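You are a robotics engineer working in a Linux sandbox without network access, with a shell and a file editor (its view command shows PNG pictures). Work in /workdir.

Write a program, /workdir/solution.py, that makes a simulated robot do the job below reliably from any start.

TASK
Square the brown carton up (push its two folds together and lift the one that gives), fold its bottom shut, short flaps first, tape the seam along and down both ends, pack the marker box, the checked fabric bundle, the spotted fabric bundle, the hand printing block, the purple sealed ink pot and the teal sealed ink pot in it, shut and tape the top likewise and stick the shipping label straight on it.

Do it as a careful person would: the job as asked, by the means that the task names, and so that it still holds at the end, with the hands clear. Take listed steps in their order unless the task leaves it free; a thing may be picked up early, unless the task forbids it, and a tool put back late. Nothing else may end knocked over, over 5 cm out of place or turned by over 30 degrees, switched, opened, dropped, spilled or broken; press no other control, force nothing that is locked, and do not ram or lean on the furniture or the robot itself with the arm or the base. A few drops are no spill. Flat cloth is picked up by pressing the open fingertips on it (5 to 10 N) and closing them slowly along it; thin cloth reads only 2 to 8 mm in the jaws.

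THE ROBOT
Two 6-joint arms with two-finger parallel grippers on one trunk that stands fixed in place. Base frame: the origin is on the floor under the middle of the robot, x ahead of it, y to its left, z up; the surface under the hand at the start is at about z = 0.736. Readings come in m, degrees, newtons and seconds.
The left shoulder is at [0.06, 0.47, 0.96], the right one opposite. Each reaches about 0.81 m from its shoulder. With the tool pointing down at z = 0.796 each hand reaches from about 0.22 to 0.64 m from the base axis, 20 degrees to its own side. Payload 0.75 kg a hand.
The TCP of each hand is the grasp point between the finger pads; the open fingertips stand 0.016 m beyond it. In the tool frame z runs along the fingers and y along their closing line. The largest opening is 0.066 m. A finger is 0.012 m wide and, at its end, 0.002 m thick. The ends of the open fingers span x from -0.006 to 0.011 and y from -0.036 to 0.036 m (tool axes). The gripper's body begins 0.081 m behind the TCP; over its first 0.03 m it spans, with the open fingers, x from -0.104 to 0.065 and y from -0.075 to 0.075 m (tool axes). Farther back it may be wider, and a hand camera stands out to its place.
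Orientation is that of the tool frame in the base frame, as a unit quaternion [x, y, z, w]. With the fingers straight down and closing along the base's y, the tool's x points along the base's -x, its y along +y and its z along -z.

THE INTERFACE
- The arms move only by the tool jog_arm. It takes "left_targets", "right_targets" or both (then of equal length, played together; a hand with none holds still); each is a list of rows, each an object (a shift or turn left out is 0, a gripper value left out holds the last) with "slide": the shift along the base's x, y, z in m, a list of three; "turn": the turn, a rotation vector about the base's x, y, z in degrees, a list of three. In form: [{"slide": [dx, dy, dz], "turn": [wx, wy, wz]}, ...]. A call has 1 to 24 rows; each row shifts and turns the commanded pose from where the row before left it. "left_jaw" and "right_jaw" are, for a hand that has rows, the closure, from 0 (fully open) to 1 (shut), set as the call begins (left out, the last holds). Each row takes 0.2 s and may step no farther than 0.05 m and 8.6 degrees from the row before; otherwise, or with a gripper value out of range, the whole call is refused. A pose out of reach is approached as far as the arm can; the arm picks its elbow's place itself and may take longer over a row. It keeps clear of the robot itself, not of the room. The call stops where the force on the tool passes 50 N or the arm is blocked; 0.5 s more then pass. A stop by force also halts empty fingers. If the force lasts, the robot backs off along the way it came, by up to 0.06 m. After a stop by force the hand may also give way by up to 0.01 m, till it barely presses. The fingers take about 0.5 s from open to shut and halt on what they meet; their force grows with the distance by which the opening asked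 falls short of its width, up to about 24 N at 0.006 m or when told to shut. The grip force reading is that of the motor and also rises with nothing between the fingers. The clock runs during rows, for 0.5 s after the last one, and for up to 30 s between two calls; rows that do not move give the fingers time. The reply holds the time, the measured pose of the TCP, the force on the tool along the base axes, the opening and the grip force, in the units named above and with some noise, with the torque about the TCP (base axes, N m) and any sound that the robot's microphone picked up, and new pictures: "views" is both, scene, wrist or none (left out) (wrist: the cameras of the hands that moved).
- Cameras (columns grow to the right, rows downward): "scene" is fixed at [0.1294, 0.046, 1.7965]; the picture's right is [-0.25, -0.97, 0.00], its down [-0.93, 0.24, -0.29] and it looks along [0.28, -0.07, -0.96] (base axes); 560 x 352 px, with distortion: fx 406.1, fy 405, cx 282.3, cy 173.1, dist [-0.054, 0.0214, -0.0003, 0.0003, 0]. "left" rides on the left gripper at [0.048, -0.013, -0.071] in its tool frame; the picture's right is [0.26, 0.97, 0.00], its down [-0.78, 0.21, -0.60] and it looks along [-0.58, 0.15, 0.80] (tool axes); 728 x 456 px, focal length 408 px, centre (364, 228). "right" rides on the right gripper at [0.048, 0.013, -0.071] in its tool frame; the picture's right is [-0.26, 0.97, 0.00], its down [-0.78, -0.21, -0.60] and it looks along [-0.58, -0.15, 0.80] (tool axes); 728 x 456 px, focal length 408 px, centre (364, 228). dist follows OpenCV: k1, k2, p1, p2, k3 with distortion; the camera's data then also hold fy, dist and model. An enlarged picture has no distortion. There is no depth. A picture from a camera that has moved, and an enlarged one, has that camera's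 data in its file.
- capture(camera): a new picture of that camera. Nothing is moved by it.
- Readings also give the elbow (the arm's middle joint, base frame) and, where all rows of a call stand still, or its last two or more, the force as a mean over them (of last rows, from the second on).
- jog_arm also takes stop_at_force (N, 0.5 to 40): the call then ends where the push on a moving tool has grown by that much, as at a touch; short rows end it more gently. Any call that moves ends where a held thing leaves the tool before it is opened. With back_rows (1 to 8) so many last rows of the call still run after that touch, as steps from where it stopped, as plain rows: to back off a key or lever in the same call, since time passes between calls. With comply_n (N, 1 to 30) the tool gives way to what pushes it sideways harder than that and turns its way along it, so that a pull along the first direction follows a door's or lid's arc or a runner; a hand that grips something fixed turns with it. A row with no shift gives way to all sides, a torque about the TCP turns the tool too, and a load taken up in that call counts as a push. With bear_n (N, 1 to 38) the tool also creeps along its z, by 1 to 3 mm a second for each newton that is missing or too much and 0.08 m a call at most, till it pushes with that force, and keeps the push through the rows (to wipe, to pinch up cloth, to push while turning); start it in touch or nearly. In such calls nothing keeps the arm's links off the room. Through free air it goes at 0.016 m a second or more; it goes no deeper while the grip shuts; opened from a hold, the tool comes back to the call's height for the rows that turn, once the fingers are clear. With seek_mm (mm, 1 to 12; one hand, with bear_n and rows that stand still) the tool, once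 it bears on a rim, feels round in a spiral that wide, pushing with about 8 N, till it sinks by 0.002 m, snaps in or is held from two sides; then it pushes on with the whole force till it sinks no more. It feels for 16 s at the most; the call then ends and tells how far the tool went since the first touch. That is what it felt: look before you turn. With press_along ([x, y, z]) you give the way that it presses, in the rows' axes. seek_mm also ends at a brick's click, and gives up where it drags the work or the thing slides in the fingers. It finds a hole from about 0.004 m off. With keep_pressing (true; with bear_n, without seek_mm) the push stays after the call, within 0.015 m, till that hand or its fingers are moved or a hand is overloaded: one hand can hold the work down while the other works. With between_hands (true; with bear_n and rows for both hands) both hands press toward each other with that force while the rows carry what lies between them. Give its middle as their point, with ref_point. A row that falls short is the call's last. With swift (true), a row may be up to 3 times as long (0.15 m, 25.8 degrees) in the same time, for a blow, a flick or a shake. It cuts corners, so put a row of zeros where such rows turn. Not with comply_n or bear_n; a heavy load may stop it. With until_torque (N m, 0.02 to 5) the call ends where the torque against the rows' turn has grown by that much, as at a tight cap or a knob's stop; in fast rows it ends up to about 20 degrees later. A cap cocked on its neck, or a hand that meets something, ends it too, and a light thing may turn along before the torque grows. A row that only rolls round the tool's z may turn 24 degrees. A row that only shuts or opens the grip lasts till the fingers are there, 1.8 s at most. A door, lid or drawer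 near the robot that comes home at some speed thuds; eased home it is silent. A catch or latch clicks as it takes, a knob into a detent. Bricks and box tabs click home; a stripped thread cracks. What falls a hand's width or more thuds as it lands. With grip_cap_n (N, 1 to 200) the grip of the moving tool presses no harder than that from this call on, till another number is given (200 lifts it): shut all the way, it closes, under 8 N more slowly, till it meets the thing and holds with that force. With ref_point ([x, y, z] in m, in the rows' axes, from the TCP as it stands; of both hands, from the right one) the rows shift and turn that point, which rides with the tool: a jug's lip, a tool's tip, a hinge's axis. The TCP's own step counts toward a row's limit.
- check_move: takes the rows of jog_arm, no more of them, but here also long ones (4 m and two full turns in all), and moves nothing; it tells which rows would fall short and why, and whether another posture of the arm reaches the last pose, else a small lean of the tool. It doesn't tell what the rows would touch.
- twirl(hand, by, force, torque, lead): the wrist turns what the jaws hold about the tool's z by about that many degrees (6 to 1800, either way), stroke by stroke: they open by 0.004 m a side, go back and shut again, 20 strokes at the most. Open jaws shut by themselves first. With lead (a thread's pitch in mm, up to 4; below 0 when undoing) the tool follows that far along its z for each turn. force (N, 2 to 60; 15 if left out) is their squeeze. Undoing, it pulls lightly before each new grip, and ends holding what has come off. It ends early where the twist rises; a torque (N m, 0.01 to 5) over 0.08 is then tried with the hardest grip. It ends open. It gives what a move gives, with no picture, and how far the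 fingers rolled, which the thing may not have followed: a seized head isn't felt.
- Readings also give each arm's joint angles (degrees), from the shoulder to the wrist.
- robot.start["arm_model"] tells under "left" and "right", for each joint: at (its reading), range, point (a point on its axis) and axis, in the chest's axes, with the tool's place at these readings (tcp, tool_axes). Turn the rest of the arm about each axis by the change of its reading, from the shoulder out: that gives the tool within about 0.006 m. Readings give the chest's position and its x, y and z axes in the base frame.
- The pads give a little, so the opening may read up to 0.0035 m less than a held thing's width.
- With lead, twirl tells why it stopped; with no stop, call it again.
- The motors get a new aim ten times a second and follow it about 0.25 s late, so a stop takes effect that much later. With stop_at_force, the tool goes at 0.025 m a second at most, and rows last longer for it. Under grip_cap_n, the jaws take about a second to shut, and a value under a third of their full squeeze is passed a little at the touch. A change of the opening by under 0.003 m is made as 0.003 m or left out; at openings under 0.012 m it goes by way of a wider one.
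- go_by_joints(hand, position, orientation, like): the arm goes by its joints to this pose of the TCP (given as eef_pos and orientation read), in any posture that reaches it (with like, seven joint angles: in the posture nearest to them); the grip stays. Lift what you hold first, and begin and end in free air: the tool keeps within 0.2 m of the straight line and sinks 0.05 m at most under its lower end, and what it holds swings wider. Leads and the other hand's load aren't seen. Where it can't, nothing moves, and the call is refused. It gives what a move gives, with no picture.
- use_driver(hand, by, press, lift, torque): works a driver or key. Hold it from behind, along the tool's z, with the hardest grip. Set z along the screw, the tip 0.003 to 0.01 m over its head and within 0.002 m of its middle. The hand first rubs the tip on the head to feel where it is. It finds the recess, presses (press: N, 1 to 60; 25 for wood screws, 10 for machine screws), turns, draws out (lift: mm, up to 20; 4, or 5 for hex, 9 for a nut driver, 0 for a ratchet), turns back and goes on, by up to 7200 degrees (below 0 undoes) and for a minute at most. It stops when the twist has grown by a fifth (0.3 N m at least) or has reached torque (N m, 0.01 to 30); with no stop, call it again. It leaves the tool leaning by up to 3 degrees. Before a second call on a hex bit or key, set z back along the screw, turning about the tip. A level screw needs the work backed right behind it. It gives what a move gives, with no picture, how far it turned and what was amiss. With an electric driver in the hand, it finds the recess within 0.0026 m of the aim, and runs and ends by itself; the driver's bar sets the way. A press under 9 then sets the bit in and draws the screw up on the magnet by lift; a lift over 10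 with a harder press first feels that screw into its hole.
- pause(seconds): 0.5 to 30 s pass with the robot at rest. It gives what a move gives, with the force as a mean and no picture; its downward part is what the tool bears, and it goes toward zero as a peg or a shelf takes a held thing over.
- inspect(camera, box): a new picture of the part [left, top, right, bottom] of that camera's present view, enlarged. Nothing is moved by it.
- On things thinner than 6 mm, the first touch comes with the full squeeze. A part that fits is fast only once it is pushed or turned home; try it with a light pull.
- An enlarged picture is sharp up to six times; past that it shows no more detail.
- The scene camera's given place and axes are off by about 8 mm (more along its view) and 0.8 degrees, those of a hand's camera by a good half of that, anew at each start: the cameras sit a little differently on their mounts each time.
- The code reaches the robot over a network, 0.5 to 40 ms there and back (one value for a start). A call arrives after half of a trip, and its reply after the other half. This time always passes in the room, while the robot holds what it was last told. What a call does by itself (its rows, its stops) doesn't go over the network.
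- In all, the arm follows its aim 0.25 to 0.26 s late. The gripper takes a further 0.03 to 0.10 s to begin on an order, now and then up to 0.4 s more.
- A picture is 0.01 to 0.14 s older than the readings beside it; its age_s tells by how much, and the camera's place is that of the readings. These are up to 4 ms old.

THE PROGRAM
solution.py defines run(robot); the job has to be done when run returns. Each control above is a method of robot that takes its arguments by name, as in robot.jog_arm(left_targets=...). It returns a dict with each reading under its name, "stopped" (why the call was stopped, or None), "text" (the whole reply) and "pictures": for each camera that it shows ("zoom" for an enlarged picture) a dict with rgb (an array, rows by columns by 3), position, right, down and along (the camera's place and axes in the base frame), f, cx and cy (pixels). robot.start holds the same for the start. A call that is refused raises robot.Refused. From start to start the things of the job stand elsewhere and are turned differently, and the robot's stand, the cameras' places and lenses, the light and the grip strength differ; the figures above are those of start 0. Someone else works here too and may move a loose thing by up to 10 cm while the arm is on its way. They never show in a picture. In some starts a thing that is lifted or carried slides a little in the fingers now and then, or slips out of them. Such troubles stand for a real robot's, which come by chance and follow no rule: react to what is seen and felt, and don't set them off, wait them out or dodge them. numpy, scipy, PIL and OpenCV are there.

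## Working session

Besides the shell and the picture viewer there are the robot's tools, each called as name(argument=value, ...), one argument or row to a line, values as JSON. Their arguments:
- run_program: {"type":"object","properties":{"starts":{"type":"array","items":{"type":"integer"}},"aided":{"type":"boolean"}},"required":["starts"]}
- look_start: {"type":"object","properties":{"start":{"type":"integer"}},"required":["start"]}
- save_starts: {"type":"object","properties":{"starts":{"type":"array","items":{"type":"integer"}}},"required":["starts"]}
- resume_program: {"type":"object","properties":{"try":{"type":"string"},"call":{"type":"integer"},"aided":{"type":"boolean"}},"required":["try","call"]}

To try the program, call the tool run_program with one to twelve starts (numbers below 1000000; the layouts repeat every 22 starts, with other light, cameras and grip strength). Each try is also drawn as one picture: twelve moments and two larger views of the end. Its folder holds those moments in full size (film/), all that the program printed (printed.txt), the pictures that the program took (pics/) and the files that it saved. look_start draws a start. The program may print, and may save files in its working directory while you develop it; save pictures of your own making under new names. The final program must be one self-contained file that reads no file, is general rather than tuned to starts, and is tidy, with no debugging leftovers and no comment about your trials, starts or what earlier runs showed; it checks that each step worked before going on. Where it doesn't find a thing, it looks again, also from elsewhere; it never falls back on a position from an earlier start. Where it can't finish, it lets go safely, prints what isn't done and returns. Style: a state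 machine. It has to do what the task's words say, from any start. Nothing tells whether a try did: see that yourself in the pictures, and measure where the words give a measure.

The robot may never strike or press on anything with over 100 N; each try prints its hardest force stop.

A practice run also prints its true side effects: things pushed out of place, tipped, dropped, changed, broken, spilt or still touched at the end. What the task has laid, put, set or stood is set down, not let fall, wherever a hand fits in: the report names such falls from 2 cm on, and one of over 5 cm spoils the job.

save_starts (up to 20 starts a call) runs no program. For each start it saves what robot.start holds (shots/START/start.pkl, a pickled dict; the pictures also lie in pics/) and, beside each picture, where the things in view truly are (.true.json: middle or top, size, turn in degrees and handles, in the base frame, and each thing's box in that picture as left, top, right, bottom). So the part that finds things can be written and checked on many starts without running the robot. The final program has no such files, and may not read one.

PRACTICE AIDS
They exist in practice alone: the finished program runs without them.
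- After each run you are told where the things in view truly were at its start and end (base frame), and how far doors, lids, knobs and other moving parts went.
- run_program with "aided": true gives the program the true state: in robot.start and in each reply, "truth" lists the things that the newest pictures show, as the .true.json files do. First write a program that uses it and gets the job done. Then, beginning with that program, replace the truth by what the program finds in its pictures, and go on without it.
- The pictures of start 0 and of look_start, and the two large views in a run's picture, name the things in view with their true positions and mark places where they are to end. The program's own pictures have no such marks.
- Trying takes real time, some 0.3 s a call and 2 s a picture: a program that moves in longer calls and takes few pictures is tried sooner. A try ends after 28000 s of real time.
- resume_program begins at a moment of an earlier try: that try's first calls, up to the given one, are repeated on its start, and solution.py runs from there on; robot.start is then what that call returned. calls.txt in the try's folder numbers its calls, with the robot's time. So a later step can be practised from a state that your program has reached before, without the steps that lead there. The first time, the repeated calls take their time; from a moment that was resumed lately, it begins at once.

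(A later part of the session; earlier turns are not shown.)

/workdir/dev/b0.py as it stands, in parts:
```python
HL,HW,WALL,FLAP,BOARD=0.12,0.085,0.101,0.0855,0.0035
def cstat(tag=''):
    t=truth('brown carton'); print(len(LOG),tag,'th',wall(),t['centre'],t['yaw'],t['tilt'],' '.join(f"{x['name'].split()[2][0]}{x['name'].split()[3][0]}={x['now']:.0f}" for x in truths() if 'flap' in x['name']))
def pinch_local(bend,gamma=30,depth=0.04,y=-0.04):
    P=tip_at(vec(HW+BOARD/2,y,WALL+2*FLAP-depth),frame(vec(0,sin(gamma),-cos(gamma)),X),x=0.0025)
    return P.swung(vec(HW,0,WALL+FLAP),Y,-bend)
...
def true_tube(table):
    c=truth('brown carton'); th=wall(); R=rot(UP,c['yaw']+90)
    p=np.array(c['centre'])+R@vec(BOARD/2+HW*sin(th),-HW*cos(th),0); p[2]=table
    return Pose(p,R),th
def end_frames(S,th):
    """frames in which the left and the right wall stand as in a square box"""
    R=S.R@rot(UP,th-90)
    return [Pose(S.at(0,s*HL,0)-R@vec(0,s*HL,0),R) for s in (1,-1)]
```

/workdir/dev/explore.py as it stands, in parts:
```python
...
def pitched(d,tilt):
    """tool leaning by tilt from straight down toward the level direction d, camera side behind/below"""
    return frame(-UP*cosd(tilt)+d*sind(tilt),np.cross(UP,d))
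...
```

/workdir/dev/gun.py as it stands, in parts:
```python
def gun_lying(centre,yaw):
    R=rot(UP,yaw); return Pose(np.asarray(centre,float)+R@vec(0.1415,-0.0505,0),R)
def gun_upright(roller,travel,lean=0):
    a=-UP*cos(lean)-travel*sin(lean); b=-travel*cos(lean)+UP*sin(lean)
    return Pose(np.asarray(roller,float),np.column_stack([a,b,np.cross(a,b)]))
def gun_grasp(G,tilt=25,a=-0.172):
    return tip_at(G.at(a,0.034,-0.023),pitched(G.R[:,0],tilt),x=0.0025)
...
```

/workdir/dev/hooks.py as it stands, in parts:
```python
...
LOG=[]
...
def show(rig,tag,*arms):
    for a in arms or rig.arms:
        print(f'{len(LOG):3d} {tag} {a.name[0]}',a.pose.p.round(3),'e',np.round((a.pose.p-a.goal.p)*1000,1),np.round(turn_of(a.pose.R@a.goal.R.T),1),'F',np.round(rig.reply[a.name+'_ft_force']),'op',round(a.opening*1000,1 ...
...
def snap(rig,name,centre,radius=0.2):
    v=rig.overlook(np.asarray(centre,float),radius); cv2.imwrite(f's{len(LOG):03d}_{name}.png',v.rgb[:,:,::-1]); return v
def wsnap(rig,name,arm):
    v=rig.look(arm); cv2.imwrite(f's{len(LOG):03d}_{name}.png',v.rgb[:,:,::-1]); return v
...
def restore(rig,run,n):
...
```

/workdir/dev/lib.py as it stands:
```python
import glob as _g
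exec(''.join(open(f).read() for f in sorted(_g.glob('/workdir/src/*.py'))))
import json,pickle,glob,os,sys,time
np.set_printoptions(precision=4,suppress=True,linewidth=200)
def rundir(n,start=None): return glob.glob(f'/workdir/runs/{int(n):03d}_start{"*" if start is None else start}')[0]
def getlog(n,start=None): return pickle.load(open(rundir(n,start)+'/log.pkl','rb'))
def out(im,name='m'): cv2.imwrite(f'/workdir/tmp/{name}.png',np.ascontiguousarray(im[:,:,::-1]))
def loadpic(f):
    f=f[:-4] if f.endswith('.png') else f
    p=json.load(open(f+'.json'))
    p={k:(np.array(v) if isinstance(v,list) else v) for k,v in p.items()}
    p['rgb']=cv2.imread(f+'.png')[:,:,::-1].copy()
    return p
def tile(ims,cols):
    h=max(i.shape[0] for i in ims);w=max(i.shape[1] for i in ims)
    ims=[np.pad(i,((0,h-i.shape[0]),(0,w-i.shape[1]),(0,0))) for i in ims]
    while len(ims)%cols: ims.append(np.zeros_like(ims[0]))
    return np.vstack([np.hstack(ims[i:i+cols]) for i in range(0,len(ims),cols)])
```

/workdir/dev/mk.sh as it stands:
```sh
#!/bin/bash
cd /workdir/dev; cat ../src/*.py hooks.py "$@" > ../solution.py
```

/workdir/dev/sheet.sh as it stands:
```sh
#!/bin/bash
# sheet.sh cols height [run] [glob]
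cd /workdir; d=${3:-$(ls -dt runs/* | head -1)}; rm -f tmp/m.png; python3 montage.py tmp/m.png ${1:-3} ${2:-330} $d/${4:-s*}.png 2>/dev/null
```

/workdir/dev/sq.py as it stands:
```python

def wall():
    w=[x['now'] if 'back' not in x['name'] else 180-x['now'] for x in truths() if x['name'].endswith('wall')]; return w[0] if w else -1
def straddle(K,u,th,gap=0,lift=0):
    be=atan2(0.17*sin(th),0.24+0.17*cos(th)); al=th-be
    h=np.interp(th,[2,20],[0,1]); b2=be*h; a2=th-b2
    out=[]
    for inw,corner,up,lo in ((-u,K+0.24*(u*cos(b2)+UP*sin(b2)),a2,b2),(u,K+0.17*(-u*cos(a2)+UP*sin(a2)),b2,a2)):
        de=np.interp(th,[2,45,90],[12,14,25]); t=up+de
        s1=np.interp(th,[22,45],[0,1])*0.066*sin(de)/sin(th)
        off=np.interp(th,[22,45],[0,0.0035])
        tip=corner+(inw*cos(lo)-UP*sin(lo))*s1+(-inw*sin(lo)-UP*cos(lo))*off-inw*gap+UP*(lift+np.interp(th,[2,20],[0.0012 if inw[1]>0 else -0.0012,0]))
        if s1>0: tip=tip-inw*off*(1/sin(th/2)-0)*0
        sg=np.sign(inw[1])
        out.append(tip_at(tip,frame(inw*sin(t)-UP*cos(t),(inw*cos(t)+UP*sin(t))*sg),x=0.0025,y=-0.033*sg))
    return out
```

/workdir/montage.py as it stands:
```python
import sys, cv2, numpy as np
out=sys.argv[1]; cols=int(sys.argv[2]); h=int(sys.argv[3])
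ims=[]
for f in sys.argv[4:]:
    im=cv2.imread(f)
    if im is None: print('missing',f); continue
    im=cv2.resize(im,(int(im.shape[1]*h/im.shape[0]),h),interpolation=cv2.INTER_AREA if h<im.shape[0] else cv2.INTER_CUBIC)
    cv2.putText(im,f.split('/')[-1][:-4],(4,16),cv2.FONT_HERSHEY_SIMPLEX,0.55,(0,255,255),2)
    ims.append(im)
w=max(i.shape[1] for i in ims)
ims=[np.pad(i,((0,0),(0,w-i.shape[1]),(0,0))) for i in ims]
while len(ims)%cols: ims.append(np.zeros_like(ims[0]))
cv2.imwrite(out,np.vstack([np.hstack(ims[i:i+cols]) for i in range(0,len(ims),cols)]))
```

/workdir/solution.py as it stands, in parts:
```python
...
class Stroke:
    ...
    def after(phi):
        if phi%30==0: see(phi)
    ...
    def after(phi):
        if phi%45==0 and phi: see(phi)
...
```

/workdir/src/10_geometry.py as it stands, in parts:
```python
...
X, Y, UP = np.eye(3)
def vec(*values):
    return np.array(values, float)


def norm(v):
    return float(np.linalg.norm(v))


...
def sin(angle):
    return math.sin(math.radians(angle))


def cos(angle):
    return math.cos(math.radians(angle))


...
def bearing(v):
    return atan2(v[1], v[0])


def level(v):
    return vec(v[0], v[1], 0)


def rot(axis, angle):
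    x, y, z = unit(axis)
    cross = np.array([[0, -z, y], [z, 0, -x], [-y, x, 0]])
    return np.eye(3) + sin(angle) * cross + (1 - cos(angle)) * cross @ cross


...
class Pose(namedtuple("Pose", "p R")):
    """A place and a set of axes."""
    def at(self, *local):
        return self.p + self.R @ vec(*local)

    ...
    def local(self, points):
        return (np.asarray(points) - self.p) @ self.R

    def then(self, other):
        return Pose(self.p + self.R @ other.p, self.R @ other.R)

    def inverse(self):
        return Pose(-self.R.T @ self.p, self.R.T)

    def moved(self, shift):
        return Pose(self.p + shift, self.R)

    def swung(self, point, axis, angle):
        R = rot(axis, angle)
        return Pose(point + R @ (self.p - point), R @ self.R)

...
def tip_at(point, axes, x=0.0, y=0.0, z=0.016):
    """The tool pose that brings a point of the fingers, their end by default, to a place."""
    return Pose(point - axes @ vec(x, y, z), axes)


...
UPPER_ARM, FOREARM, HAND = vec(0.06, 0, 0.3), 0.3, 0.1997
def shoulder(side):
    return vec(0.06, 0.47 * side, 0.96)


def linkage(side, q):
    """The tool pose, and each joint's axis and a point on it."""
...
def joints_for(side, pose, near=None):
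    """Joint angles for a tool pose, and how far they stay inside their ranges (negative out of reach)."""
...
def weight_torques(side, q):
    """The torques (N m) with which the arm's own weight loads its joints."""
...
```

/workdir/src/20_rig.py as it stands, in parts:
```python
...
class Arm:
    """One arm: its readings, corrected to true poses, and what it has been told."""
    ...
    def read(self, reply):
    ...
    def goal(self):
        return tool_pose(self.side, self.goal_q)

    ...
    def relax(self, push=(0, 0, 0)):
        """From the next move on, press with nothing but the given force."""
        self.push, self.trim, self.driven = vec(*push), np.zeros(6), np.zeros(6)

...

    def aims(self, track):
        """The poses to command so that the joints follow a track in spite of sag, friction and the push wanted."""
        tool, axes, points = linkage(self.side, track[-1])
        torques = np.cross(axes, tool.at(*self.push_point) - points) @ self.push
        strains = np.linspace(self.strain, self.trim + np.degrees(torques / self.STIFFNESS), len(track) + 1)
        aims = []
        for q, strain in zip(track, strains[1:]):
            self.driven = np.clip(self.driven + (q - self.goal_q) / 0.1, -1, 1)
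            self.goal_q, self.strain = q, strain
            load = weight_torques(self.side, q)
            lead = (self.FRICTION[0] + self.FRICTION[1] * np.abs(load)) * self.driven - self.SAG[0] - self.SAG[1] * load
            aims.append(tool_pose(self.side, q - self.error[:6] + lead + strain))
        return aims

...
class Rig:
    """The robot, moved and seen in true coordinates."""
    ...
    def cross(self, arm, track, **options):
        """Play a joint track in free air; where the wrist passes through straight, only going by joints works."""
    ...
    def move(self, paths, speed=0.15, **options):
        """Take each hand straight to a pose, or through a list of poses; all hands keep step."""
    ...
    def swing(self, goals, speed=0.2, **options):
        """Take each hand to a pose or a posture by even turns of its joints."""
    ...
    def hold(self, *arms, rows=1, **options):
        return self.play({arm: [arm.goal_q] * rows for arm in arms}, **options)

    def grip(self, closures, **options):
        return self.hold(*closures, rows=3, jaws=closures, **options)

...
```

resume_program(
  try="031_start0",
  call=85,
  aided=true,
)

```text
start 0: the program ran to its end; ended at 164 s after 41 calls; force stops 0; side effects: kit carton left bottom is still touched; kit carton front bottom is still touched; picture: runs/044_start0/film.png
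truly, at the start (base frame, m): brown carton middle [0.433, 0.046, 0.738], turned -90.0 degrees; marker box middle [0.609, 0.271, 0.746], turned -94.0 degrees; brown carton inside top [0.388, 0.047, 0.824], turned -90.0 degrees; checked fabric bundle middle [0.354, 0.337, 0.752], turned -85.0 degrees; spotted fabric bundle middle [0.499, 0.336, 0.752], turned -85.0 degrees; hand printing block middle [0.509, 0.236, 0.757], turned -82.0 degrees; sealed ink pot middle [0.329, 0.237, 0.756], turned -70.0 degrees; sealed ink pot middle [0.419, 0.237, 0.756], turned -70.0 degrees; shipping label middle [0.425, -0.494, 0.811], turned -90.0 degrees; brown carton back bottom flap middle [0.338, -0.123, 0.747], turned to 0.0 degrees (shut 90.0, open 0.0); brown carton front bottom flap middle [0.339, 0.047, 0.738], turned to 0.0 degrees (shut 90.0, open 0.0); brown carton left bottom flap middle [0.343, 0.082, 0.744], turned to 0.0 degrees (shut 90.0, open 0.0); brown carton back wall middle [0.432, -0.123, 0.747], turned to 178.0 degrees (shut 90.0, open 0.0); tissue paper pack middle [0.555, 0.531, 0.751], turned -88.0 degrees; brown carton left wall middle [0.433, 0.082, 0.744], turned to 2.0 degrees (shut 90.0, open 0.0); brown carton back top flap middle [0.526, -0.124, 0.747], turned to 0.0 degrees (shut 90.0, open 0.0)
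truly, at the end (base frame, m): brown carton middle [0.345, -0.083, 0.872], turned -62.0 degrees; marker box middle [0.609, 0.271, 0.746], turned -94.0 degrees; brown carton inside top [0.421, -0.042, 0.917], turned -62.0 degrees; checked fabric bundle middle [0.354, 0.337, 0.752], turned -85.0 degrees; spotted fabric bundle middle [0.499, 0.336, 0.752], turned -85.0 degrees; hand printing block middle [0.509, 0.236, 0.757], turned -82.0 degrees; sealed ink pot middle [0.329, 0.237, 0.756], turned -70.0 degrees; sealed ink pot middle [0.419, 0.237, 0.756], turned -70.0 degrees; shipping label middle [0.425, -0.494, 0.811], turned -90.0 degrees; brown carton left bottom flap middle [0.384, 0.024, 0.917], turned to 93.3 degrees (shut 90.0, open 0.0); brown carton right bottom flap middle [0.48, -0.151, 0.962], turned to 1.4 degrees (shut 90.0, open 0.0); brown carton left wall middle [0.366, 0.063, 0.872], turned to 87.7 degrees (shut 90.0, open 0.0); brown carton front bottom flap middle [0.345, -0.082, 0.966], turned to 1.1 degrees (shut 90.0, open 0.0); brown carton back bottom flap middle [0.501, -0.007, 0.966], turned to 0.3 degrees (shut 90.0, open 0.0); brown carton right wall middle [0.48, -0.152, 0.872], turned to 87.7 degrees (shut 90.0, open 0.0); brown carton back wall middle [0.501, -0.007, 0.872], turned to 92.3 degrees (shut 90.0, open 0.0)
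truly, parts that move: brown carton back bottom flap turns from 90 (shut) to 0 (open) degrees: 0 at the start, -0.7 to 2.4 on the way, 0.3 at the end; brown carton front bottom flap turns from 90 (shut) to 0 (open) degrees: 0 at the start, -0.1 to 2.1 on the way, 1.1 at the end; brown carton left bottom flap turns from 90 (shut) to 0 (open) degrees: 0 at the start, 0 to 98.7 on the way, 93.3 at the end; brown carton back wall turns from 90 (shut) to 0 (open) degrees: 178 at the start, 87 to 178 on the way, 92.3 at the end; brown carton left wall turns from 90 (shut) to 0 (open) degrees: 2 at the start, 2 to 93 on the way, 87.7 at the end; brown carton back top flap turns from 90 (shut) to 0 (open) degrees: 0 at the start, -0.3 to 0 on the way, -0.3 at the end; brown carton right bottom flap turns from 90 (shut) to 0 (open) degrees: -0.6 at the start, -0.6 to 2.8 on the way, 1.4 at the end; brown carton right wall turns from 90 (shut) to 0 (open) degrees: 46.2 at the start, 45.9 to 93 on the way, 87.7 at the end
[[ 0.9848  0.1228]
 [ 0.1736 -0.6964]
 [ 0.     -0.7071]]
91 sq th 83.7 [0.317, -0.123, 0.872] -63.0 90 bb=2 lb=7 rb=-1 fb=-0
    box [-2.  6.] 2
92 11.0 [ 3. -0.  0.] [-0. -0. -1.]
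93 22.0 [ 2. -0. -1.] [ 1.  7. -1.]
94 32.0 [ 2. -2. -0.] [ 1.  8. -1.]
95 43.0 [ 3.  0. -0.] [ 2.  8. -1.]
96 43.0 th 93.0 [0.335, -0.151, 0.872] -64.0 90 lb=34 bb=1 rb=-1 fb=-0
    box [  3. -15.] 1
97 54.0 [ 4. -0.  3.] [ 3. 10. -1.]
98 64.0 [3. 0. 5.] [ 3. 11. -1.]
99 75.0 [-2.  1.  2.] [1. 7. 0.]
100 86.0 [-9.  1. -6.] [-0. -9.  9.]
101 86.0 th 92.2 [0.329, -0.144, 0.88] -63.0 90 lb=97 bb=2 rb=-1 fb=-0
    box [ 0. -6.] 2
103 relax th 91.6 [0.331, -0.144, 0.877] -63.0 90 lb=98 bb=2 rb=-1 fb=-0
    box [ 2. -7.] 2
105 open th 88.9 [0.338, -0.148, 0.872] -61.0 90 bb=0 lb=98 rb=-1 fb=-0
    box [  7. -15.] 4
107 free th 88.9 [0.338, -0.148, 0.872] -61.0 90 lb=98 rb=-1 bb=0 fb=-0 lt=-1
    box [  7. -15.] 4
[[-0.9063  0.    ]
 [ 0.3141  0.6691]
 [ 0.2828 -0.7431]]
110 11.0 [-0.  1.  1.]
111 22.0 [-1.  2.  0.]
112 33.0 [-1. -0. -1.]
113 44.0 [ 0. -5.  0.]
114 44.0 th 87.7 [0.325, -0.125, 0.882] -64.0 90 lb=99 rb=3 bb=0 fb=2
    box [-1. 20.] -3
115 55.0 [-0.  2. -4.]
116 66.0 [-1. -1. -3.]
117 77.0 [-1. -5. -2.]
118 88.0 [-0. -6. -3.]
119 88.0 th 87.7 [0.319, -0.099, 0.872] -68.0 90 lb=95 rb=3 bb=0 fb=2
    box [ 6. 40.] -7
120 lev r [ 0.393 -0.206  0.947] e [-1.3 -5.8 -8.3] [-1.5  0.6 -0.2] F [-12.  -5.  -1.] op 65.8
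121 lev r [ 0.398 -0.204  0.947] e [-0.1 -5.4 -8.4] [-1.4  0.7 -0.1] F [-11.  -5.  -0.] op 62.9
122 lev r [ 0.402 -0.203  0.946] e [-0.2 -5.6 -8.5] [-1.4  0.7 -0.1] F [-11.  -6.   2.] op 56.3
123 lev24 th 87.7 [0.338, -0.086, 0.872] -65.0 90 lb=94 rb=1 bb=0 fb=2
    box [30. 46.] -4
124 lev r [ 0.407 -0.201  0.944] e [ 0.9 -6.  -9.4] [-1.5  0.9 -0.5] F [11.  1.  1.] op 50.5
125 lev r [ 0.408 -0.201  0.939] e [ -0.6  -8.  -12.7] [-1.6  0.9 -0.3] F [11.  0.  0.] op 43.9
126 lev48 th 87.7 [0.345, -0.083, 0.872] -62.0 90 lb=93 rb=1 fb=1 bb=0
    box [38. 50.] -1
```

```bash
cd /workdir; dev/sheet.sh 3 300 "" 's1*'
```

```text
(no output)
```

View /workdir/tmp/m.png

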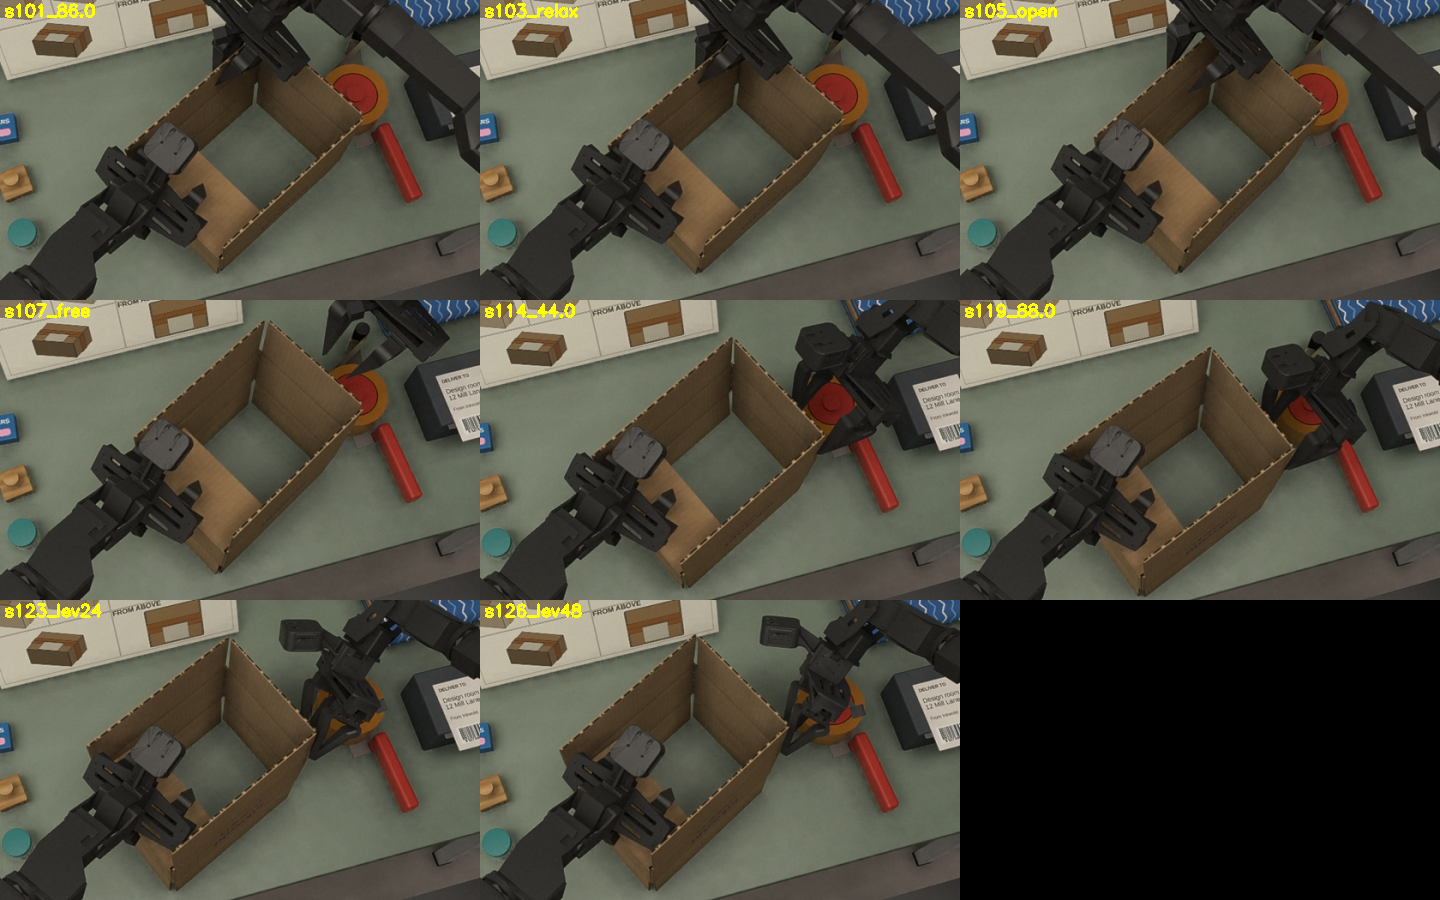

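```bash
cd /workdir; cat > dev/forces.py <<'E'
exec(open('/workdir/dev/lib.py').read())
def ext(e,name):
    side=1 if name=='left' else -1
    q=e['q'][name]; qa=joints_for(side,Pose(*e['aim'][name]),q)[0]; qt=q+e['err'][name][:6]
    load=weight_torques(side,qt); d=qa-q+Arm.SAG[0]+Arm.SAG[1]*load
    fr=Arm.FRICTION[0]+Arm.FRICTION[1]*abs(load)
    tool,axes,points=linkage(side,qt); J=np.cross(axes,tool.at(*e.get('pp',{}).get(name,(0,0,0.016)))-points)
    d=d-fr*e['more'][name][1]
    w=1/(np.radians(fr+0.05)*Arm.STIFFNESS)
    F=np.linalg.lstsq(J*w[:,None],np.radians(d)*Arm.STIFFNESS*w,rcond=None)[0]
    return d,fr,F,J
if __name__=='__main__':
    log=getlog(sys.argv[1]); R=rot(UP,float(sys.argv[4]))
    for e in log[int(sys.argv[2])-1:int(sys.argv[3])]:
        if e['name']!='jog_arm': continue
        s=str(e['n'])
        for n in('left','right'):
            d,fr,F,J=ext(e,n); s+=f" | {np.round(d,2)} F{np.round(R.T@F,1)}"
        print(s)
    for n in('left','right'):
        d,fr,F,J=ext(e,n); print(n,fr.round(2),'deg/N',np.round(np.degrees(J@R/Arm.STIFFNESS[:,None]).T,2).tolist())
E
python3 dev/forces.py 44 90 118 25
```

```text
90 | [ 0.24  0.02 -0.    0.2   0.1  -0.08] F[-0.8  0.8  1.7] | [ 0.34  0.55 -0.45  0.16  0.11  0.01] F[-0.7  0.6  0.4]
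92 | [ 0.46  0.11 -0.15 -0.05 -0.21 -0.2 ] F[-0.  -5.  -3.3] | [ 0.55 -0.11  0.11  0.35 -0.09  0.75] F[0.5 1.4 0.7]
93 | [ 0.66  0.05 -0.16 -0.66 -0.41  0.56] F[ 0.4 -9.1 -9.9] | [ 1.5   0.09 -0.28  0.52 -0.02  0.53] F[ 0.2  3.5 -0.9]
94 | [ 0.88  0.39 -0.44 -0.79 -0.22  0.35] F[  0.1  -9.6 -11.6] | [ 2.08  0.34 -0.72  0.8   0.32  0.51] F[-2.4  4.1  0.4]
95 | [ 0.96  0.3  -0.11 -0.17 -0.03 -0.57] F[-0.9 -5.7 -5.6] | [ 2.61 -0.25  0.33  1.05 -0.43  0.12] F[ 3.   6.8 -1.7]
97 | [ 1.28  0.69  0.1  -0.22 -0.23 -1.06] F[ -0.5 -11.5  -9.7] | [ 3.18 -0.09 -0.02  1.23  0.07  0.19] F[-0.8  7.1 -0.9]
98 | [ 1.47  1.11  0.26 -1.11  0.02 -0.81] F[ -0.3 -13.4 -16.9] | [ 3.74 -0.01 -0.16  1.39  0.07 -0.11] F[-0.7  8.4 -1.5]
99 | [ 1.13  1.07  0.68 -1.13 -0.07  0.51] F[  0.  -11.6 -14. ] | [ 3.76 -0.06 -0.02  1.3  -0.28  0.07] F[ 2.   9.2 -3.2]
100 | [ 0.17  0.62  0.62 -0.79  0.23  0.93] F[ 0.2 -2.  -6. ] | [ 2.28  0.48  0.51  0.73 -0.07  0.47] F[ 0.4  5.4 -2.8]
102 | [-0.26  0.27  0.42  0.21  0.24  0.51] F[ 0.3  1.2 -1.9] | [-0.09  0.54 -0.11 -0.47  0.39  0.45] F[-2.7 -1.  -2.7]
104 | [-0.25  0.29  0.35  0.31  0.38  0.44] F[-0.1  2.8 -1.4] | [-0.09  0.56 -0.2  -0.    0.43  0.33] F[-3.3 -1.1  1.2]
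106 | [-0.24  0.3   0.35  0.27  0.38  0.49] F[-0.1  2.8 -1.4] | [ 0.11 -0.11  0.22 -0.07 -0.12  0.09] F[ 0.8  0.4 -1.5]
108 | [-0.24  0.3   0.35  0.27  0.38  0.49] F[-0.1  2.8 -1.4] | [-0.17 -0.13  0.15 -0.08 -0.14 -0.33] F[ 0.9 -0.4 -0.5]
109 | [-0.24  0.3   0.35  0.27  0.38  0.49] F[-0.1  2.8 -1.4] | [-0.11 -0.09  0.22 -0.01 -0.09 -0.1 ] F[ 0.5 -0.2 -0.2]
110 | [-0.24  0.3   0.35  0.27  0.38  0.49] F[-0.1  2.8 -1.4] | [ 0.45  0.11 -0.03 -0.08 -0.01 -0.09] F[ 0.4  1.3 -1.7]
111 | [-0.22  0.32  0.36  0.24  0.35  0.53] F[-0.   2.3 -1.7] | [ 0.46  0.26 -0.22 -0.09  0.22 -0.18] F[-1.   1.2 -0.3]
112 | [-0.24  0.22  0.55  0.65  0.09 -0.  ] F[ 0.4 -0.4 -2.2] | [ 0.69  0.31 -0.23  0.02  0.05 -0.33] F[ 0.6  2.1 -1.4]
113 | [-0.01  0.28  0.52  0.47  0.06  0.1 ] F[ 0.1 -1.3 -2.7] | [ 1.33  0.46 -0.09  0.13  0.11 -0.53] F[ 0.7  3.9 -2.5]
115 | [ 0.15  0.23  0.53  0.16 -0.04 -0.05] F[ 0.1 -2.5 -3.1] | [ 0.53 -0.02  0.15  0.25 -0.02 -0.52] F[1.1 1.8 0.2]
116 | [ 0.13  0.24  0.53  0.37 -0.06 -0.41] F[ 0.1 -2.7 -3. ] | [ 0.7  -0.07  0.04  0.09 -0.04 -0.43] F[ 1.1  2.3 -1.3]
117 | [ 0.18  0.24  0.5  -0.03  0.01 -0.03] F[-0.  -2.  -3.1] | [ 0.87 -0.02  0.22  0.24 -0.26 -0.19] F[ 2.4  3.  -3.4]
118 | [ 0.16  0.24  0.51  0.42 -0.03 -0.53] F[-0.  -2.3 -2.8] | [ 0.96  0.11 -0.09  0.22  0.01 -0.34] F[ 0.8  2.9 -1.6]
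left [0.1  0.76 0.43 0.1  0.23 0.19] deg/N [[-0.46, -0.0, -0.01, -0.08, -0.02, -0.01], [-0.08, 0.01, 0.06, -0.02, 0.09, -0.0], [0.0, -0.15, -0.09, 0.0, -0.08, 0.0]]
right [0.1  0.68 0.4  0.18 0.21 0.19] deg/N [[-0.07, -0.01, -0.07, 0.07, -0.12, -0.09], [0.35, 0.0, 0.01, 0.15, 0.04, -0.14], [0.0, -0.11, -0.06, 0.12, 0.02, -0.12]]
```

```bash
cd /workdir; python3 - <<'E'
s=open('src/20_rig.py').read()
s=s.replace('''        tool, axes, points = linkage(self.side, track[-1])
        torques = np.cross(axes, tool.at(*self.push_point) - points) @ self.push
''','''        torques = self.levers(track[-1]) @ self.push
''')
s=s.replace('''    def aims(self, track):''','''    def levers(self, q):
        tool, axes, points = linkage(self.side, q)
        return np.cross(axes, tool.at(*self.push_point) - points)

    def lag(self):
        return self.goal.at(*self.push_point) - self.pose.at(*self.push_point)

    def give(self, direction):
        """How far the hand yields along a direction for each newton."""
        return float(((self.levers(self.goal_q) @ direction) ** 2 / self.STIFFNESS).sum())

    def aims(self, track):''')
open('src/20_rig.py','w').write(s)
E
cd dev; cat > f0.py <<'E'

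class Flap:
    def __init__(s,S,H,inward):
        s.inward=S.R@inward; short=abs(inward[1])>0.5
        s.hinge=S.at(0,0,H-BOARD*short)-s.inward*(HL if short else HW); s.across=S.R@(X if short else Y); s.size=1 if short else 1.45
        s.axis=np.cross(UP,s.inward)
    def out(s,phi): return UP*sin(phi)-s.inward*cos(phi)
    def point(s,phi,r,t): return s.hinge+s.across*t+r*(UP*cos(phi)+s.inward*sin(phi))+BOARD*s.out(phi)
def flaps(S,H): return [Flap(S,H,d) for d in (-Y,Y,-X,X)]
def touching(point,out,A,y=0.0,gap=0.0):
    return tip_at(point+out*(0.006*abs(A[:,0]@out)+0.0012*abs(A[:,1]@out)+gap),A,x=0.0025,y=y)
class Stroke:
    def __init__(s,arm,flap,r,t,axes,y=0.0):
        s.arm,s.flap,s.r,s.t,s.axes,s.y=arm,flap,r,t,axes,y
    def pose(s,phi,gap=0): return touching(s.flap.point(phi,s.r,s.t),s.flap.out(phi),s.axes(phi),s.y,gap)
    def force(s,phi): return np.interp(phi,[0,5,22,55,75,90],[0,0.15,0.27,0.33,0.33,0.27])*s.flap.size/s.r
    def push(s,phi): return -s.force(phi)*(s.flap.out(phi)+np.interp(phi,[0,20,65,90],[0.2,0.4,0.4,0])*s.flap.out(phi+90))
STR=[1.0]
def bend(rig,strokes,angles,after=None,brace=None):
    for phi in angles:
        for s in strokes: s.arm.push_point=vec(0.0025,s.y,0.016); s.arm.push=s.push(phi)*STR[0]
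        ways={s.arm:-s.flap.out(phi) for s in strokes}; goals={s.arm:s.pose(phi) for s in strokes}
        if brace:
            brace.push=-level(s.arm.push); brace.push_point=brace.goal.local(s.flap.point(phi,s.r,s.t)); goals[brace]=brace.goal; ways[brace]=level(s.flap.out(phi))
        rig.move(goals,speed=0.04)
        lack=sum(a.lag()@n for a,n in ways.items())/(0.001+sum(a.give(n) for a,n in ways.items()))
        print(len(LOG),round(phi),'%.2f'%STR[0],*[np.round(-a.lag()@rot(UP,25)*1000) for a in ways])
        STR[0]=np.clip(STR[0]+0.6*lack/s.force(max(phi,20)),0.5,1.7)
        if after: after(phi)
E
cat > f1.py <<'E'

def main(robot):
    rig=Rig(robot); restore(rig,31,85); L,R=rig.arms; table=0.736; H=WALL+FLAP
    S=Pose(vec(0.395,-0.10,table),rot(UP,25))
    def see(tag,name=None):
        snap(rig,name or str(tag),S.p+UP*0.2,0.2); cstat(tag); T=true_tube(table)[0]; print('    box',np.round(S.local(T.p)*1000)[:2],round(bearing(T.R[:,0])-bearing(S.R[:,0])))
    P=S.then(pinch_local(2)); rig.move({R:[R.goal.moved(UP*0.01),P.moved(UP*0.01),P,P.moved(S.R@vec(0.006,0,-0.006))]},speed=0.04); S=S.moved(S.R@vec(0.008,0,0))
    lf,rf,bf,ff=flaps(S,H)
    sl=Stroke(L,lf,0.057,0.034,lambda p:rot(lf.out(p),10)@pitched(lf.inward,46))
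    corner=S.at(HW,HL,0); P=sl.pose(0); tip=P.at(0,-0.026,0.016)
    arc=[P.moved(corner+rot(UP,th-90)@(tip-corner)-tip) for th in range(0,91,15)]
    rig.swing({L:arc[0].moved(UP*0.07)},jaws={L:0.24})
    R.relax(); rig.move({L:arc,R:[R.goal]*len(arc)},speed=0.07)
    bend(rig,[sl],(14,28,42),None,R); see('first')
    R.relax(); L.relax(L.push*vec(0.3,0.3,1)); rig.hold(L,R,rows=2)
    rig.grip({R:0.3}); rig.move({R:[R.goal.moved(S.R@vec(0,-0.035,0.06)),R.goal.moved(S.R@vec(-0.03,-0.1,0.07))]},speed=0.08)
    see('free'); S,th=true_tube(table); lf,rf,bf,ff=flaps(S,H); rf=Flap(end_frames(S,th)[1],H,Y)
    sr=Stroke(R,rf,0.052,HW+BOARD/2-0.029,lambda p:pitched(S.R@Y,52),y=0.029)
    P=sr.pose(0,0.02); rig.swing({R:P.moved(UP*0.08)},jaws={R:0.15}); rig.move({R:[P,sr.pose(0,0.003)]},speed=0.08)
    L.push=sl.push(42)*STR[0]*vec(0.6,0.6,1)
    bend(rig,[sr],(14,28,42)); see('second')
    bend(rig,[sl,sr],(54,66,78,89)); see('both')
    R.push_point=vec(0.0025,0,0.016)
    rig.grip({R:1}); see('pinch'); show(rig,'pinch',R); P=R.goal
    for a in (20,42):
        rig.move({R:P.swung(bf.hinge,bf.axis,a)},speed=0.04); see(a); show(rig,'lev',R)
    wsnap(rig,'l',L); wsnap(rig,'r',R)
E
./mk.sh sq.py b0.py f0.py f1.py
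```

```text
(no output)
```

resume_program(
  try="031_start0",
  call=85,
  aided=true,
)

```text
start 0: the program crashed; ended at 137 s after 13 calls; force stops 0; side effects: kit carton left bottom is still touched; picture: runs/045_start0/film.png
truly, at the start (base frame, m): brown carton middle [0.433, 0.046, 0.738], turned -90.0 degrees; marker box middle [0.609, 0.271, 0.746], turned -94.0 degrees; brown carton inside top [0.388, 0.047, 0.824], turned -90.0 degrees; checked fabric bundle middle [0.354, 0.337, 0.752], turned -85.0 degrees; spotted fabric bundle middle [0.499, 0.336, 0.752], turned -85.0 degrees; hand printing block middle [0.509, 0.236, 0.757], turned -82.0 degrees; sealed ink pot middle [0.329, 0.237, 0.756], turned -70.0 degrees; sealed ink pot middle [0.419, 0.237, 0.756], turned -70.0 degrees; shipping label middle [0.425, -0.494, 0.811], turned -90.0 degrees; brown carton back bottom flap middle [0.338, -0.123, 0.747], turned to 0.0 degrees (shut 90.0, open 0.0); brown carton front bottom flap middle [0.339, 0.047, 0.738], turned to 0.0 degrees (shut 90.0, open 0.0); brown carton left bottom flap middle [0.343, 0.082, 0.744], turned to 0.0 degrees (shut 90.0, open 0.0); brown carton back wall middle [0.432, -0.123, 0.747], turned to 178.0 degrees (shut 90.0, open 0.0); tissue paper pack middle [0.555, 0.531, 0.751], turned -88.0 degrees; brown carton left wall middle [0.433, 0.082, 0.744], turned to 2.0 degrees (shut 90.0, open 0.0); brown carton back top flap middle [0.526, -0.124, 0.747], turned to 0.0 degrees (shut 90.0, open 0.0)
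truly, at the end (base frame, m): brown carton middle [0.331, -0.145, 0.872], turned -64.0 degrees; marker box middle [0.609, 0.271, 0.746], turned -94.0 degrees; brown carton inside top [0.409, -0.107, 0.917], turned -64.0 degrees; checked fabric bundle middle [0.354, 0.337, 0.752], turned -85.0 degrees; spotted fabric bundle middle [0.499, 0.336, 0.752], turned -85.0 degrees; hand printing block middle [0.509, 0.236, 0.757], turned -82.0 degrees; sealed ink pot middle [0.329, 0.237, 0.756], turned -70.0 degrees; sealed ink pot middle [0.419, 0.237, 0.756], turned -70.0 degrees; shipping label middle [0.425, -0.494, 0.811], turned -90.0 degrees; brown carton left bottom flap middle [0.367, -0.021, 0.955], turned to 34.4 degrees (shut 90.0, open 0.0); brown carton right bottom flap middle [0.463, -0.219, 0.962], turned to -0.6 degrees (shut 90.0, open 0.0); brown carton left wall middle [0.357, 0.001, 0.872], turned to 88.9 degrees (shut 90.0, open 0.0); brown carton back bottom flap middle [0.489, -0.072, 0.966], turned to 0.5 degrees (shut 90.0, open 0.0); brown carton back wall middle [0.489, -0.072, 0.872], turned to 91.1 degrees (shut 90.0, open 0.0); brown carton front bottom flap middle [0.331, -0.145, 0.966], turned to -0.4 degrees (shut 90.0, open 0.0); brown carton right wall middle [0.463, -0.218, 0.872], turned to 88.9 degrees (shut 90.0, open 0.0)
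truly, parts that move: brown carton back bottom flap turns from 90 (shut) to 0 (open) degrees: 0 at the start, -0.2 to 1.9 on the way, 0.5 at the end; brown carton front bottom flap turns from 90 (shut) to 0 (open) degrees: 0 at the start, -0.4 to 0 on the way, -0.4 at the end; brown carton left bottom flap turns from 90 (shut) to 0 (open) degrees: 0 at the start, 0 to 34.6 on the way, 34.4 at the end; brown carton back wall turns from 90 (shut) to 0 (open) degrees: 178 at the start, 90.4 to 178 on the way, 91.1 at the end; brown carton left wall turns from 90 (shut) to 0 (open) degrees: 2 at the start, 2 to 89.6 on the way, 88.9 at the end; brown carton back top flap turns from 90 (shut) to 0 (open) degrees: 0 at the start, -0.3 to 0 on the way, -0.3 at the end; brown carton right bottom flap turns from 90 (shut) to 0 (open) degrees: -0.6 at the start, -0.6 to -0.6 on the way, -0.6 at the end; brown carton right wall turns from 90 (shut) to 0 (open) degrees: 46.2 at the start, 45.9 to 89.6 on the way, 88.9 at the end
91 14 1.00 [ 0. -0. -3.] [ 0. -2. -1.]
92 28 1.04 [ 4.  1. -6.] [ 2. -4. -1.]
93 42 1.10 [ 5.  1. -2.] [  5. -12.  -2.]
94 first th 89.1 [0.331, -0.145, 0.872] -64.0 90 lb=34 bb=0 rb=-1 fb=-0
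    box [  2. -14.] 1
98 free th 88.9 [0.331, -0.145, 0.872] -64.0 90 lb=34 rb=-1 bb=0 fb=-0
    box [  2. -14.] 1
Traceback (most recent call last):
  File "solution.py", line 660, in run
    try: main(robot)
         ~~~~^^^^^^^
  File "solution.py", line 768, in main
    P=sr.pose(0,0.02); rig.swing({R:P.moved(UP*0.08)},jaws={R:0.15}); rig.move({R:[P,sr.pose(0,0.003)]},speed=0.08)
                       ~~~~~~~~~^^^^^^^^^^^^^^^^^^^^^^^^^^^^^^^^^^^^
  File "solution.py", line 412, in swing
    raise Trouble(f"the {arm.name} hand cannot reach {np.round(goal.p, 2)}")
<run_path>.Trouble: the right hand cannot reach [ 0.56 -0.21  1.06]
```

```bash
cd /workdir; dev/sheet.sh 3 300
```

```text
(no output)
```

View /workdir/tmp/m.png

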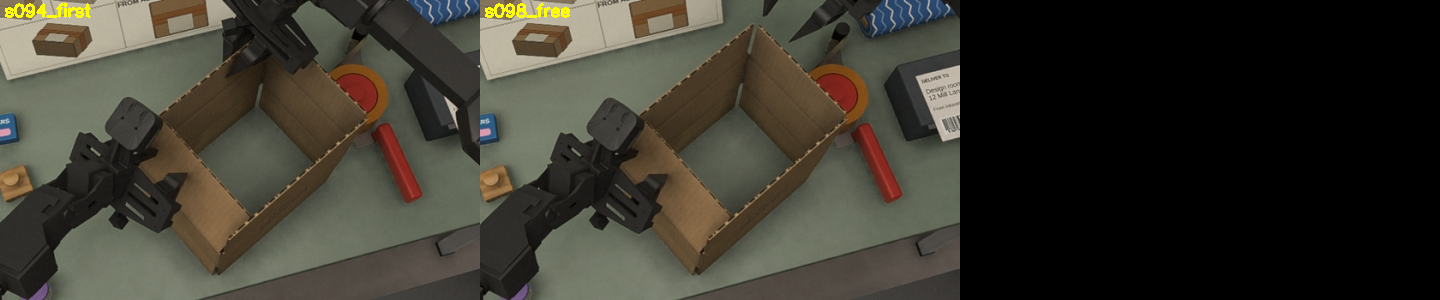

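```bash
cd /workdir; cat > tmp/t.py <<'E'
for f in('lib','b0','f0','gun'): exec(open(f'/workdir/dev/{f}.py').read())
G=gun_lying((0.459,-0.341,0.765),4); T=gun_grasp(G,12,-0.178); HG=T.inverse().then(G.swung(T.p,G.R[:,1],4))
def m(side,P):
    q,mm=joints_for(side,P); w=P.at(0,0,-HAND)
    return f"{1000*(0.606-norm(w-shoulder(side))):4.0f}/{q[4]:3.0f}"
for cx,cy,yaw in ((0.40,-0.1,25),(0.38,-0.1,25),(0.39,-0.12,12),(0.40,-0.12,0),(0.42,-0.13,0),(0.42,-0.15,0),(0.40,-0.15,10)):
  for H in (WALL+FLAP,WALL+BOARD):
    S=Pose(vec(cx,cy,0.736),rot(UP,yaw)); lf,rf,bf,ff=flaps(S,H)
    sl=Stroke(0,lf,0.057,0.034,lambda p:rot(lf.out(p),10)@pitched(lf.inward,46)); sr=Stroke(0,rf,0.052,HW+BOARD/2-0.029,lambda p:pitched(S.R@Y,52),y=0.029)
    def gun(y,z,lean): return gun_upright(S.at(0,y,H+z),S.R@Y,lean).then(HG.inverse())
    print(cx,cy,yaw,'L',m(1,sl.pose(0)),m(1,sl.pose(90)),'R',m(-1,sr.pose(0,0.02)),m(-1,sr.pose(90).swung(bf.hinge,bf.axis,45)),'pinch',m(-1,S.then(pinch_local(2))),'gun',m(-1,gun(-0.135,-0.05,0)),m(-1,gun(0.12,0.015,0)),m(-1,gun(0.135,-0.05,40)),'wrist',gun(0.135,-0.05,40).at(0,0,-HAND).round(2),gun(-0.135,-0.05,0).at(0,0,-HAND).round(2))
E
python3 tmp/t.py
```

```text
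0.4 -0.1 25 L  173/ 31  138/ 19 R   22/ 99  147/ 58 pinch   28/ 88 gun  290/ 16  159/ 43   63/ 67 wrist [0.12 0.06 1.07] [ 0.3  -0.33  1.11]
0.4 -0.1 25 L  197/ 22  152/  7 R   37/ 91  151/ 56 pinch   28/ 88 gun  318/ 34  191/ 43   75/ 66 wrist [0.12 0.06 0.99] [ 0.3  -0.33  1.02]
0.38 -0.1 25 L  186/ 29  149/ 18 R   41/ 95  166/ 56 pinch   44/ 84 gun  305/ 17  165/ 46   65/ 69 wrist [0.1  0.06 1.07] [ 0.28 -0.33  1.11]
0.38 -0.1 25 L  211/ 20  163/  6 R   57/ 88  170/ 55 pinch   44/ 84 gun  335/ 35  198/ 46   77/ 68 wrist [0.1  0.06 0.99] [ 0.28 -0.33  1.02]
0.39 -0.12 12 L  128/ 45  113/ 26 R  100/ 83  216/ 48 pinch   79/ 74 gun  329/ 29  139/ 58   22/ 78 wrist [0.15 0.1  1.07] [ 0.24 -0.32  1.11]
0.39 -0.12 12 L  150/ 37  126/ 16 R  118/ 76  221/ 49 pinch   79/ 74 gun  362/ 42  170/ 56   32/ 76 wrist [0.15 0.1  0.99] [ 0.24 -0.32  1.02]
0.4 -0.12 0 L   74/ 62   81/ 38 R  154/ 72  254/ 39 pinch  103/ 66 gun  326/ 47   97/ 69  -33/ 88 wrist [0.21 0.14 1.07] [ 0.21 -0.29  1.11]
0.4 -0.12 0 L   94/ 54   93/ 30 R  173/ 65  259/ 44 pinch  103/ 66 gun  359/ 53  126/ 66  -23/ 87 wrist [0.21 0.14 0.99] [ 0.21 -0.29  1.02]
0.42 -0.13 0 L   53/ 65   60/ 42 R  135/ 75  238/ 40 pinch   90/ 68 gun  321/ 43   99/ 66  -29/ 87 wrist [0.23 0.13 1.07] [ 0.23 -0.3   1.11]
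0.42 -0.13 0 L   72/ 57   72/ 33 R  154/ 68  243/ 44 pinch   90/ 68 gun  353/ 50  128/ 64  -19/ 85 wrist [0.23 0.13 0.99] [ 0.23 -0.3   1.02]
0.42 -0.15 0 L   41/ 66   46/ 44 R  136/ 77  243/ 42 pinch   97/ 68 gun  332/ 40  116/ 65  -10/ 86 wrist [0.23 0.11 1.07] [ 0.23 -0.32  1.11]
0.42 -0.15 0 L   60/ 57   57/ 35 R  155/ 69  248/ 46 pinch   97/ 68 gun  366/ 49  145/ 63    0/ 84 wrist [0.23 0.11 0.99] [ 0.23 -0.32  1.02]
0.4 -0.15 10 L   95/ 49   80/ 31 R  104/ 85  222/ 50 pinch   88/ 74 gun  339/ 26  154/ 57   40/ 77 wrist [0.17 0.07 1.07] [ 0.25 -0.35  1.11]
0.4 -0.15 10 L  116/ 41   92/ 21 R  121/ 77  227/ 51 pinch   88/ 74 gun  374/ 41  187/ 56   50/ 75 wrist [0.17 0.07 0.99] [ 0.25 -0.35  1.02]
```

```bash
cd /workdir; python3 - <<'E'
import json,glob
for s in range(20):
    T={}
    for f in glob.glob(f'shots/{s}/pics/*.true.json'):
        for t in json.load(open(f))['things']:
            if 'centre' in t and 'yaw' in t: T[t['name']+(str(t['centre'][0]) if 'pot' in t['name'] else '')]=t
    o=[]
    for k in ('brown carton','red tape gun','shipping label','marker box','hand printing block','checked fabric bundle'):
        t=T.get(k); o.append('%5.2f %5.2f %4.0f'%(t['centre'][0],t['centre'][1],t['yaw']) if t else ' '*16)
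    print('%2d'%s,' | '.join(o),'|',[tuple(round(v,2) for v in t['centre'][:2]) for k,t in T.items() if 'pot' in k])
E
cd dev; sed -i 's/S=Pose(vec(0.395,-0.10,table),rot(UP,25))/S=Pose(vec(0.385,-0.11,table),rot(UP,13)); STR[0]=1.3/; s/P.moved(UP\*0.08)},jaws={R:0.15}/P.moved(UP*0.07)},jaws={R:0.15}/' f1.py; sed -i 's/rot(UP,25)\*1000/rot(UP,13)*1000/; s/\[0,20,65,90\],\[0.2,0.4,0.4,0\]/[15,35,65,90],[0,0.3,0.3,0]/' f0.py;  ./mk.sh sq.py b0.py f0.py f1.py
```

```text
 0  0.43  0.05  -90 |                  |  0.42 -0.49  -90 |  0.61  0.27  -94 |  0.51  0.24  -82 |  0.35  0.34  -85 | [(0.5, 0.34), (0.33, 0.24), (0.42, 0.24)]
 1  0.45  0.07  -85 |                  |  0.49 -0.47  -85 |  0.61  0.30  -89 |  0.51  0.26  -77 |  0.35  0.35  -80 | [(0.5, 0.36), (0.34, 0.25), (0.42, 0.26)]
 2  0.46  0.06  -87 |                  |  0.49 -0.48  -87 |  0.63  0.30  -91 |  0.53  0.26  -79 |  0.37  0.35  -82 | [(0.51, 0.35), (0.35, 0.25), (0.44, 0.25)]
 3  0.46  0.06 -102 |                  |  0.46 -0.48  -81 |  0.66  0.29 -104 |  0.50  0.31  -96 |  0.33  0.41  -70 | [(0.51, 0.44), (0.34, 0.31), (0.43, 0.31)]
 4  0.36  0.09  -79 |                  |  0.52 -0.51  -67 |  0.57  0.28  -74 |  0.46  0.28  -64 |  0.33  0.35  -76 | [(0.5, 0.4), (0.29, 0.26), (0.38, 0.29)]
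 5  0.46  0.04  -91 |                  |  0.44 -0.50  -91 |  0.64  0.27  -95 |  0.54  0.23  -83 |  0.38  0.34  -86 | [(0.53, 0.33), (0.35, 0.24), (0.45, 0.23)]
 6  0.46  0.03  -95 |                  |  0.40 -0.51  -95 |  0.65  0.23  -99 |  0.55  0.21  -87 |  0.40  0.32  -90 | [(0.55, 0.31), (0.37, 0.23), (0.46, 0.22)]
 7  0.45  0.02  -93 |                  |  0.41 -0.52  -93 |  0.63  0.24  -97 |  0.53  0.21  -85 |  0.38  0.32  -88 | [(0.52, 0.31), (0.35, 0.22), (0.44, 0.21)]
 8  0.43  0.11  -84 |                  |  0.48 -0.43  -84 |  0.58  0.35  -88 |  0.49  0.30  -76 |  0.32  0.39  -79 | [(0.47, 0.4), (0.31, 0.28), (0.4, 0.29)]
 9  0.43  0.06  -74 |                  |  0.43 -0.52  -76 |  0.64  0.18 -106 |  0.56  0.28  -92 |  0.39  0.37  -77 | [(0.53, 0.36), (0.36, 0.24), (0.43, 0.26)]
10  0.44  0.03 -107 |                  |  0.40 -0.56  -87 |  0.64  0.22 -102 |  0.52  0.22  -76 |  0.40  0.35  -82 | [(0.52, 0.31), (0.35, 0.24), (0.44, 0.22)]
11  0.41  0.02 -104 |                  |  0.34 -0.55 -104 |  0.62  0.17  -88 |  0.51  0.20  -91 |  0.39  0.35 -107 | [(0.55, 0.32), (0.35, 0.21), (0.43, 0.21)]
12  0.44  0.05  -95 |                  |  0.40 -0.50  -99 |  0.66  0.32 -117 |  0.56  0.27  -95 |  0.37  0.40  -99 | [(0.52, 0.38), (0.33, 0.28), (0.44, 0.25)]
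13  0.46  0.09  -82 |                  |  0.62 -0.44 -111 |  0.69  0.39 -125 |  0.59  0.30  -86 |  0.40  0.45  -44 | [(0.53, 0.43), (0.4, 0.33), (0.47, 0.33)]
14  0.39  0.06  -79 |                  |  0.50 -0.50  -89 |  0.60  0.29  -90 |  0.51  0.28  -73 |  0.32  0.40  -91 | [(0.46, 0.37), (0.31, 0.26), (0.4, 0.26)]
15  0.47  0.00  -96 |                  |  0.41 -0.53  -96 |  0.66  0.21 -100 |  0.56  0.18  -88 |  0.42  0.30  -91 | [(0.56, 0.28), (0.38, 0.2), (0.47, 0.19)]
16  0.45  0.04  -92 |                  |  0.43 -0.49  -92 |  0.63  0.26  -96 |  0.53  0.23  -84 |  0.38  0.34  -87 | [(0.53, 0.33), (0.35, 0.24), (0.44, 0.23)]
17  0.42 -0.04  -84 |                  |  0.41 -0.59  -67 |  0.67  0.23  -85 |  0.58  0.15 -113 |  0.40  0.30  -62 | [(0.55, 0.28), (0.39, 0.18), (0.47, 0.2)]
18  0.45  0.01  -95 |                  |  0.39 -0.53  -95 |  0.64  0.22  -99 |  0.54  0.19  -87 |  0.39  0.30  -90 | [(0.54, 0.29), (0.36, 0.21), (0.45, 0.2)]
19  0.45  0.07  -89 |                  |  0.46 -0.47  -89 |  0.62  0.30  -93 |  0.52  0.26  -81 |  0.37  0.36  -84 | [(0.51, 0.36), (0.34, 0.26), (0.43, 0.26)]
```

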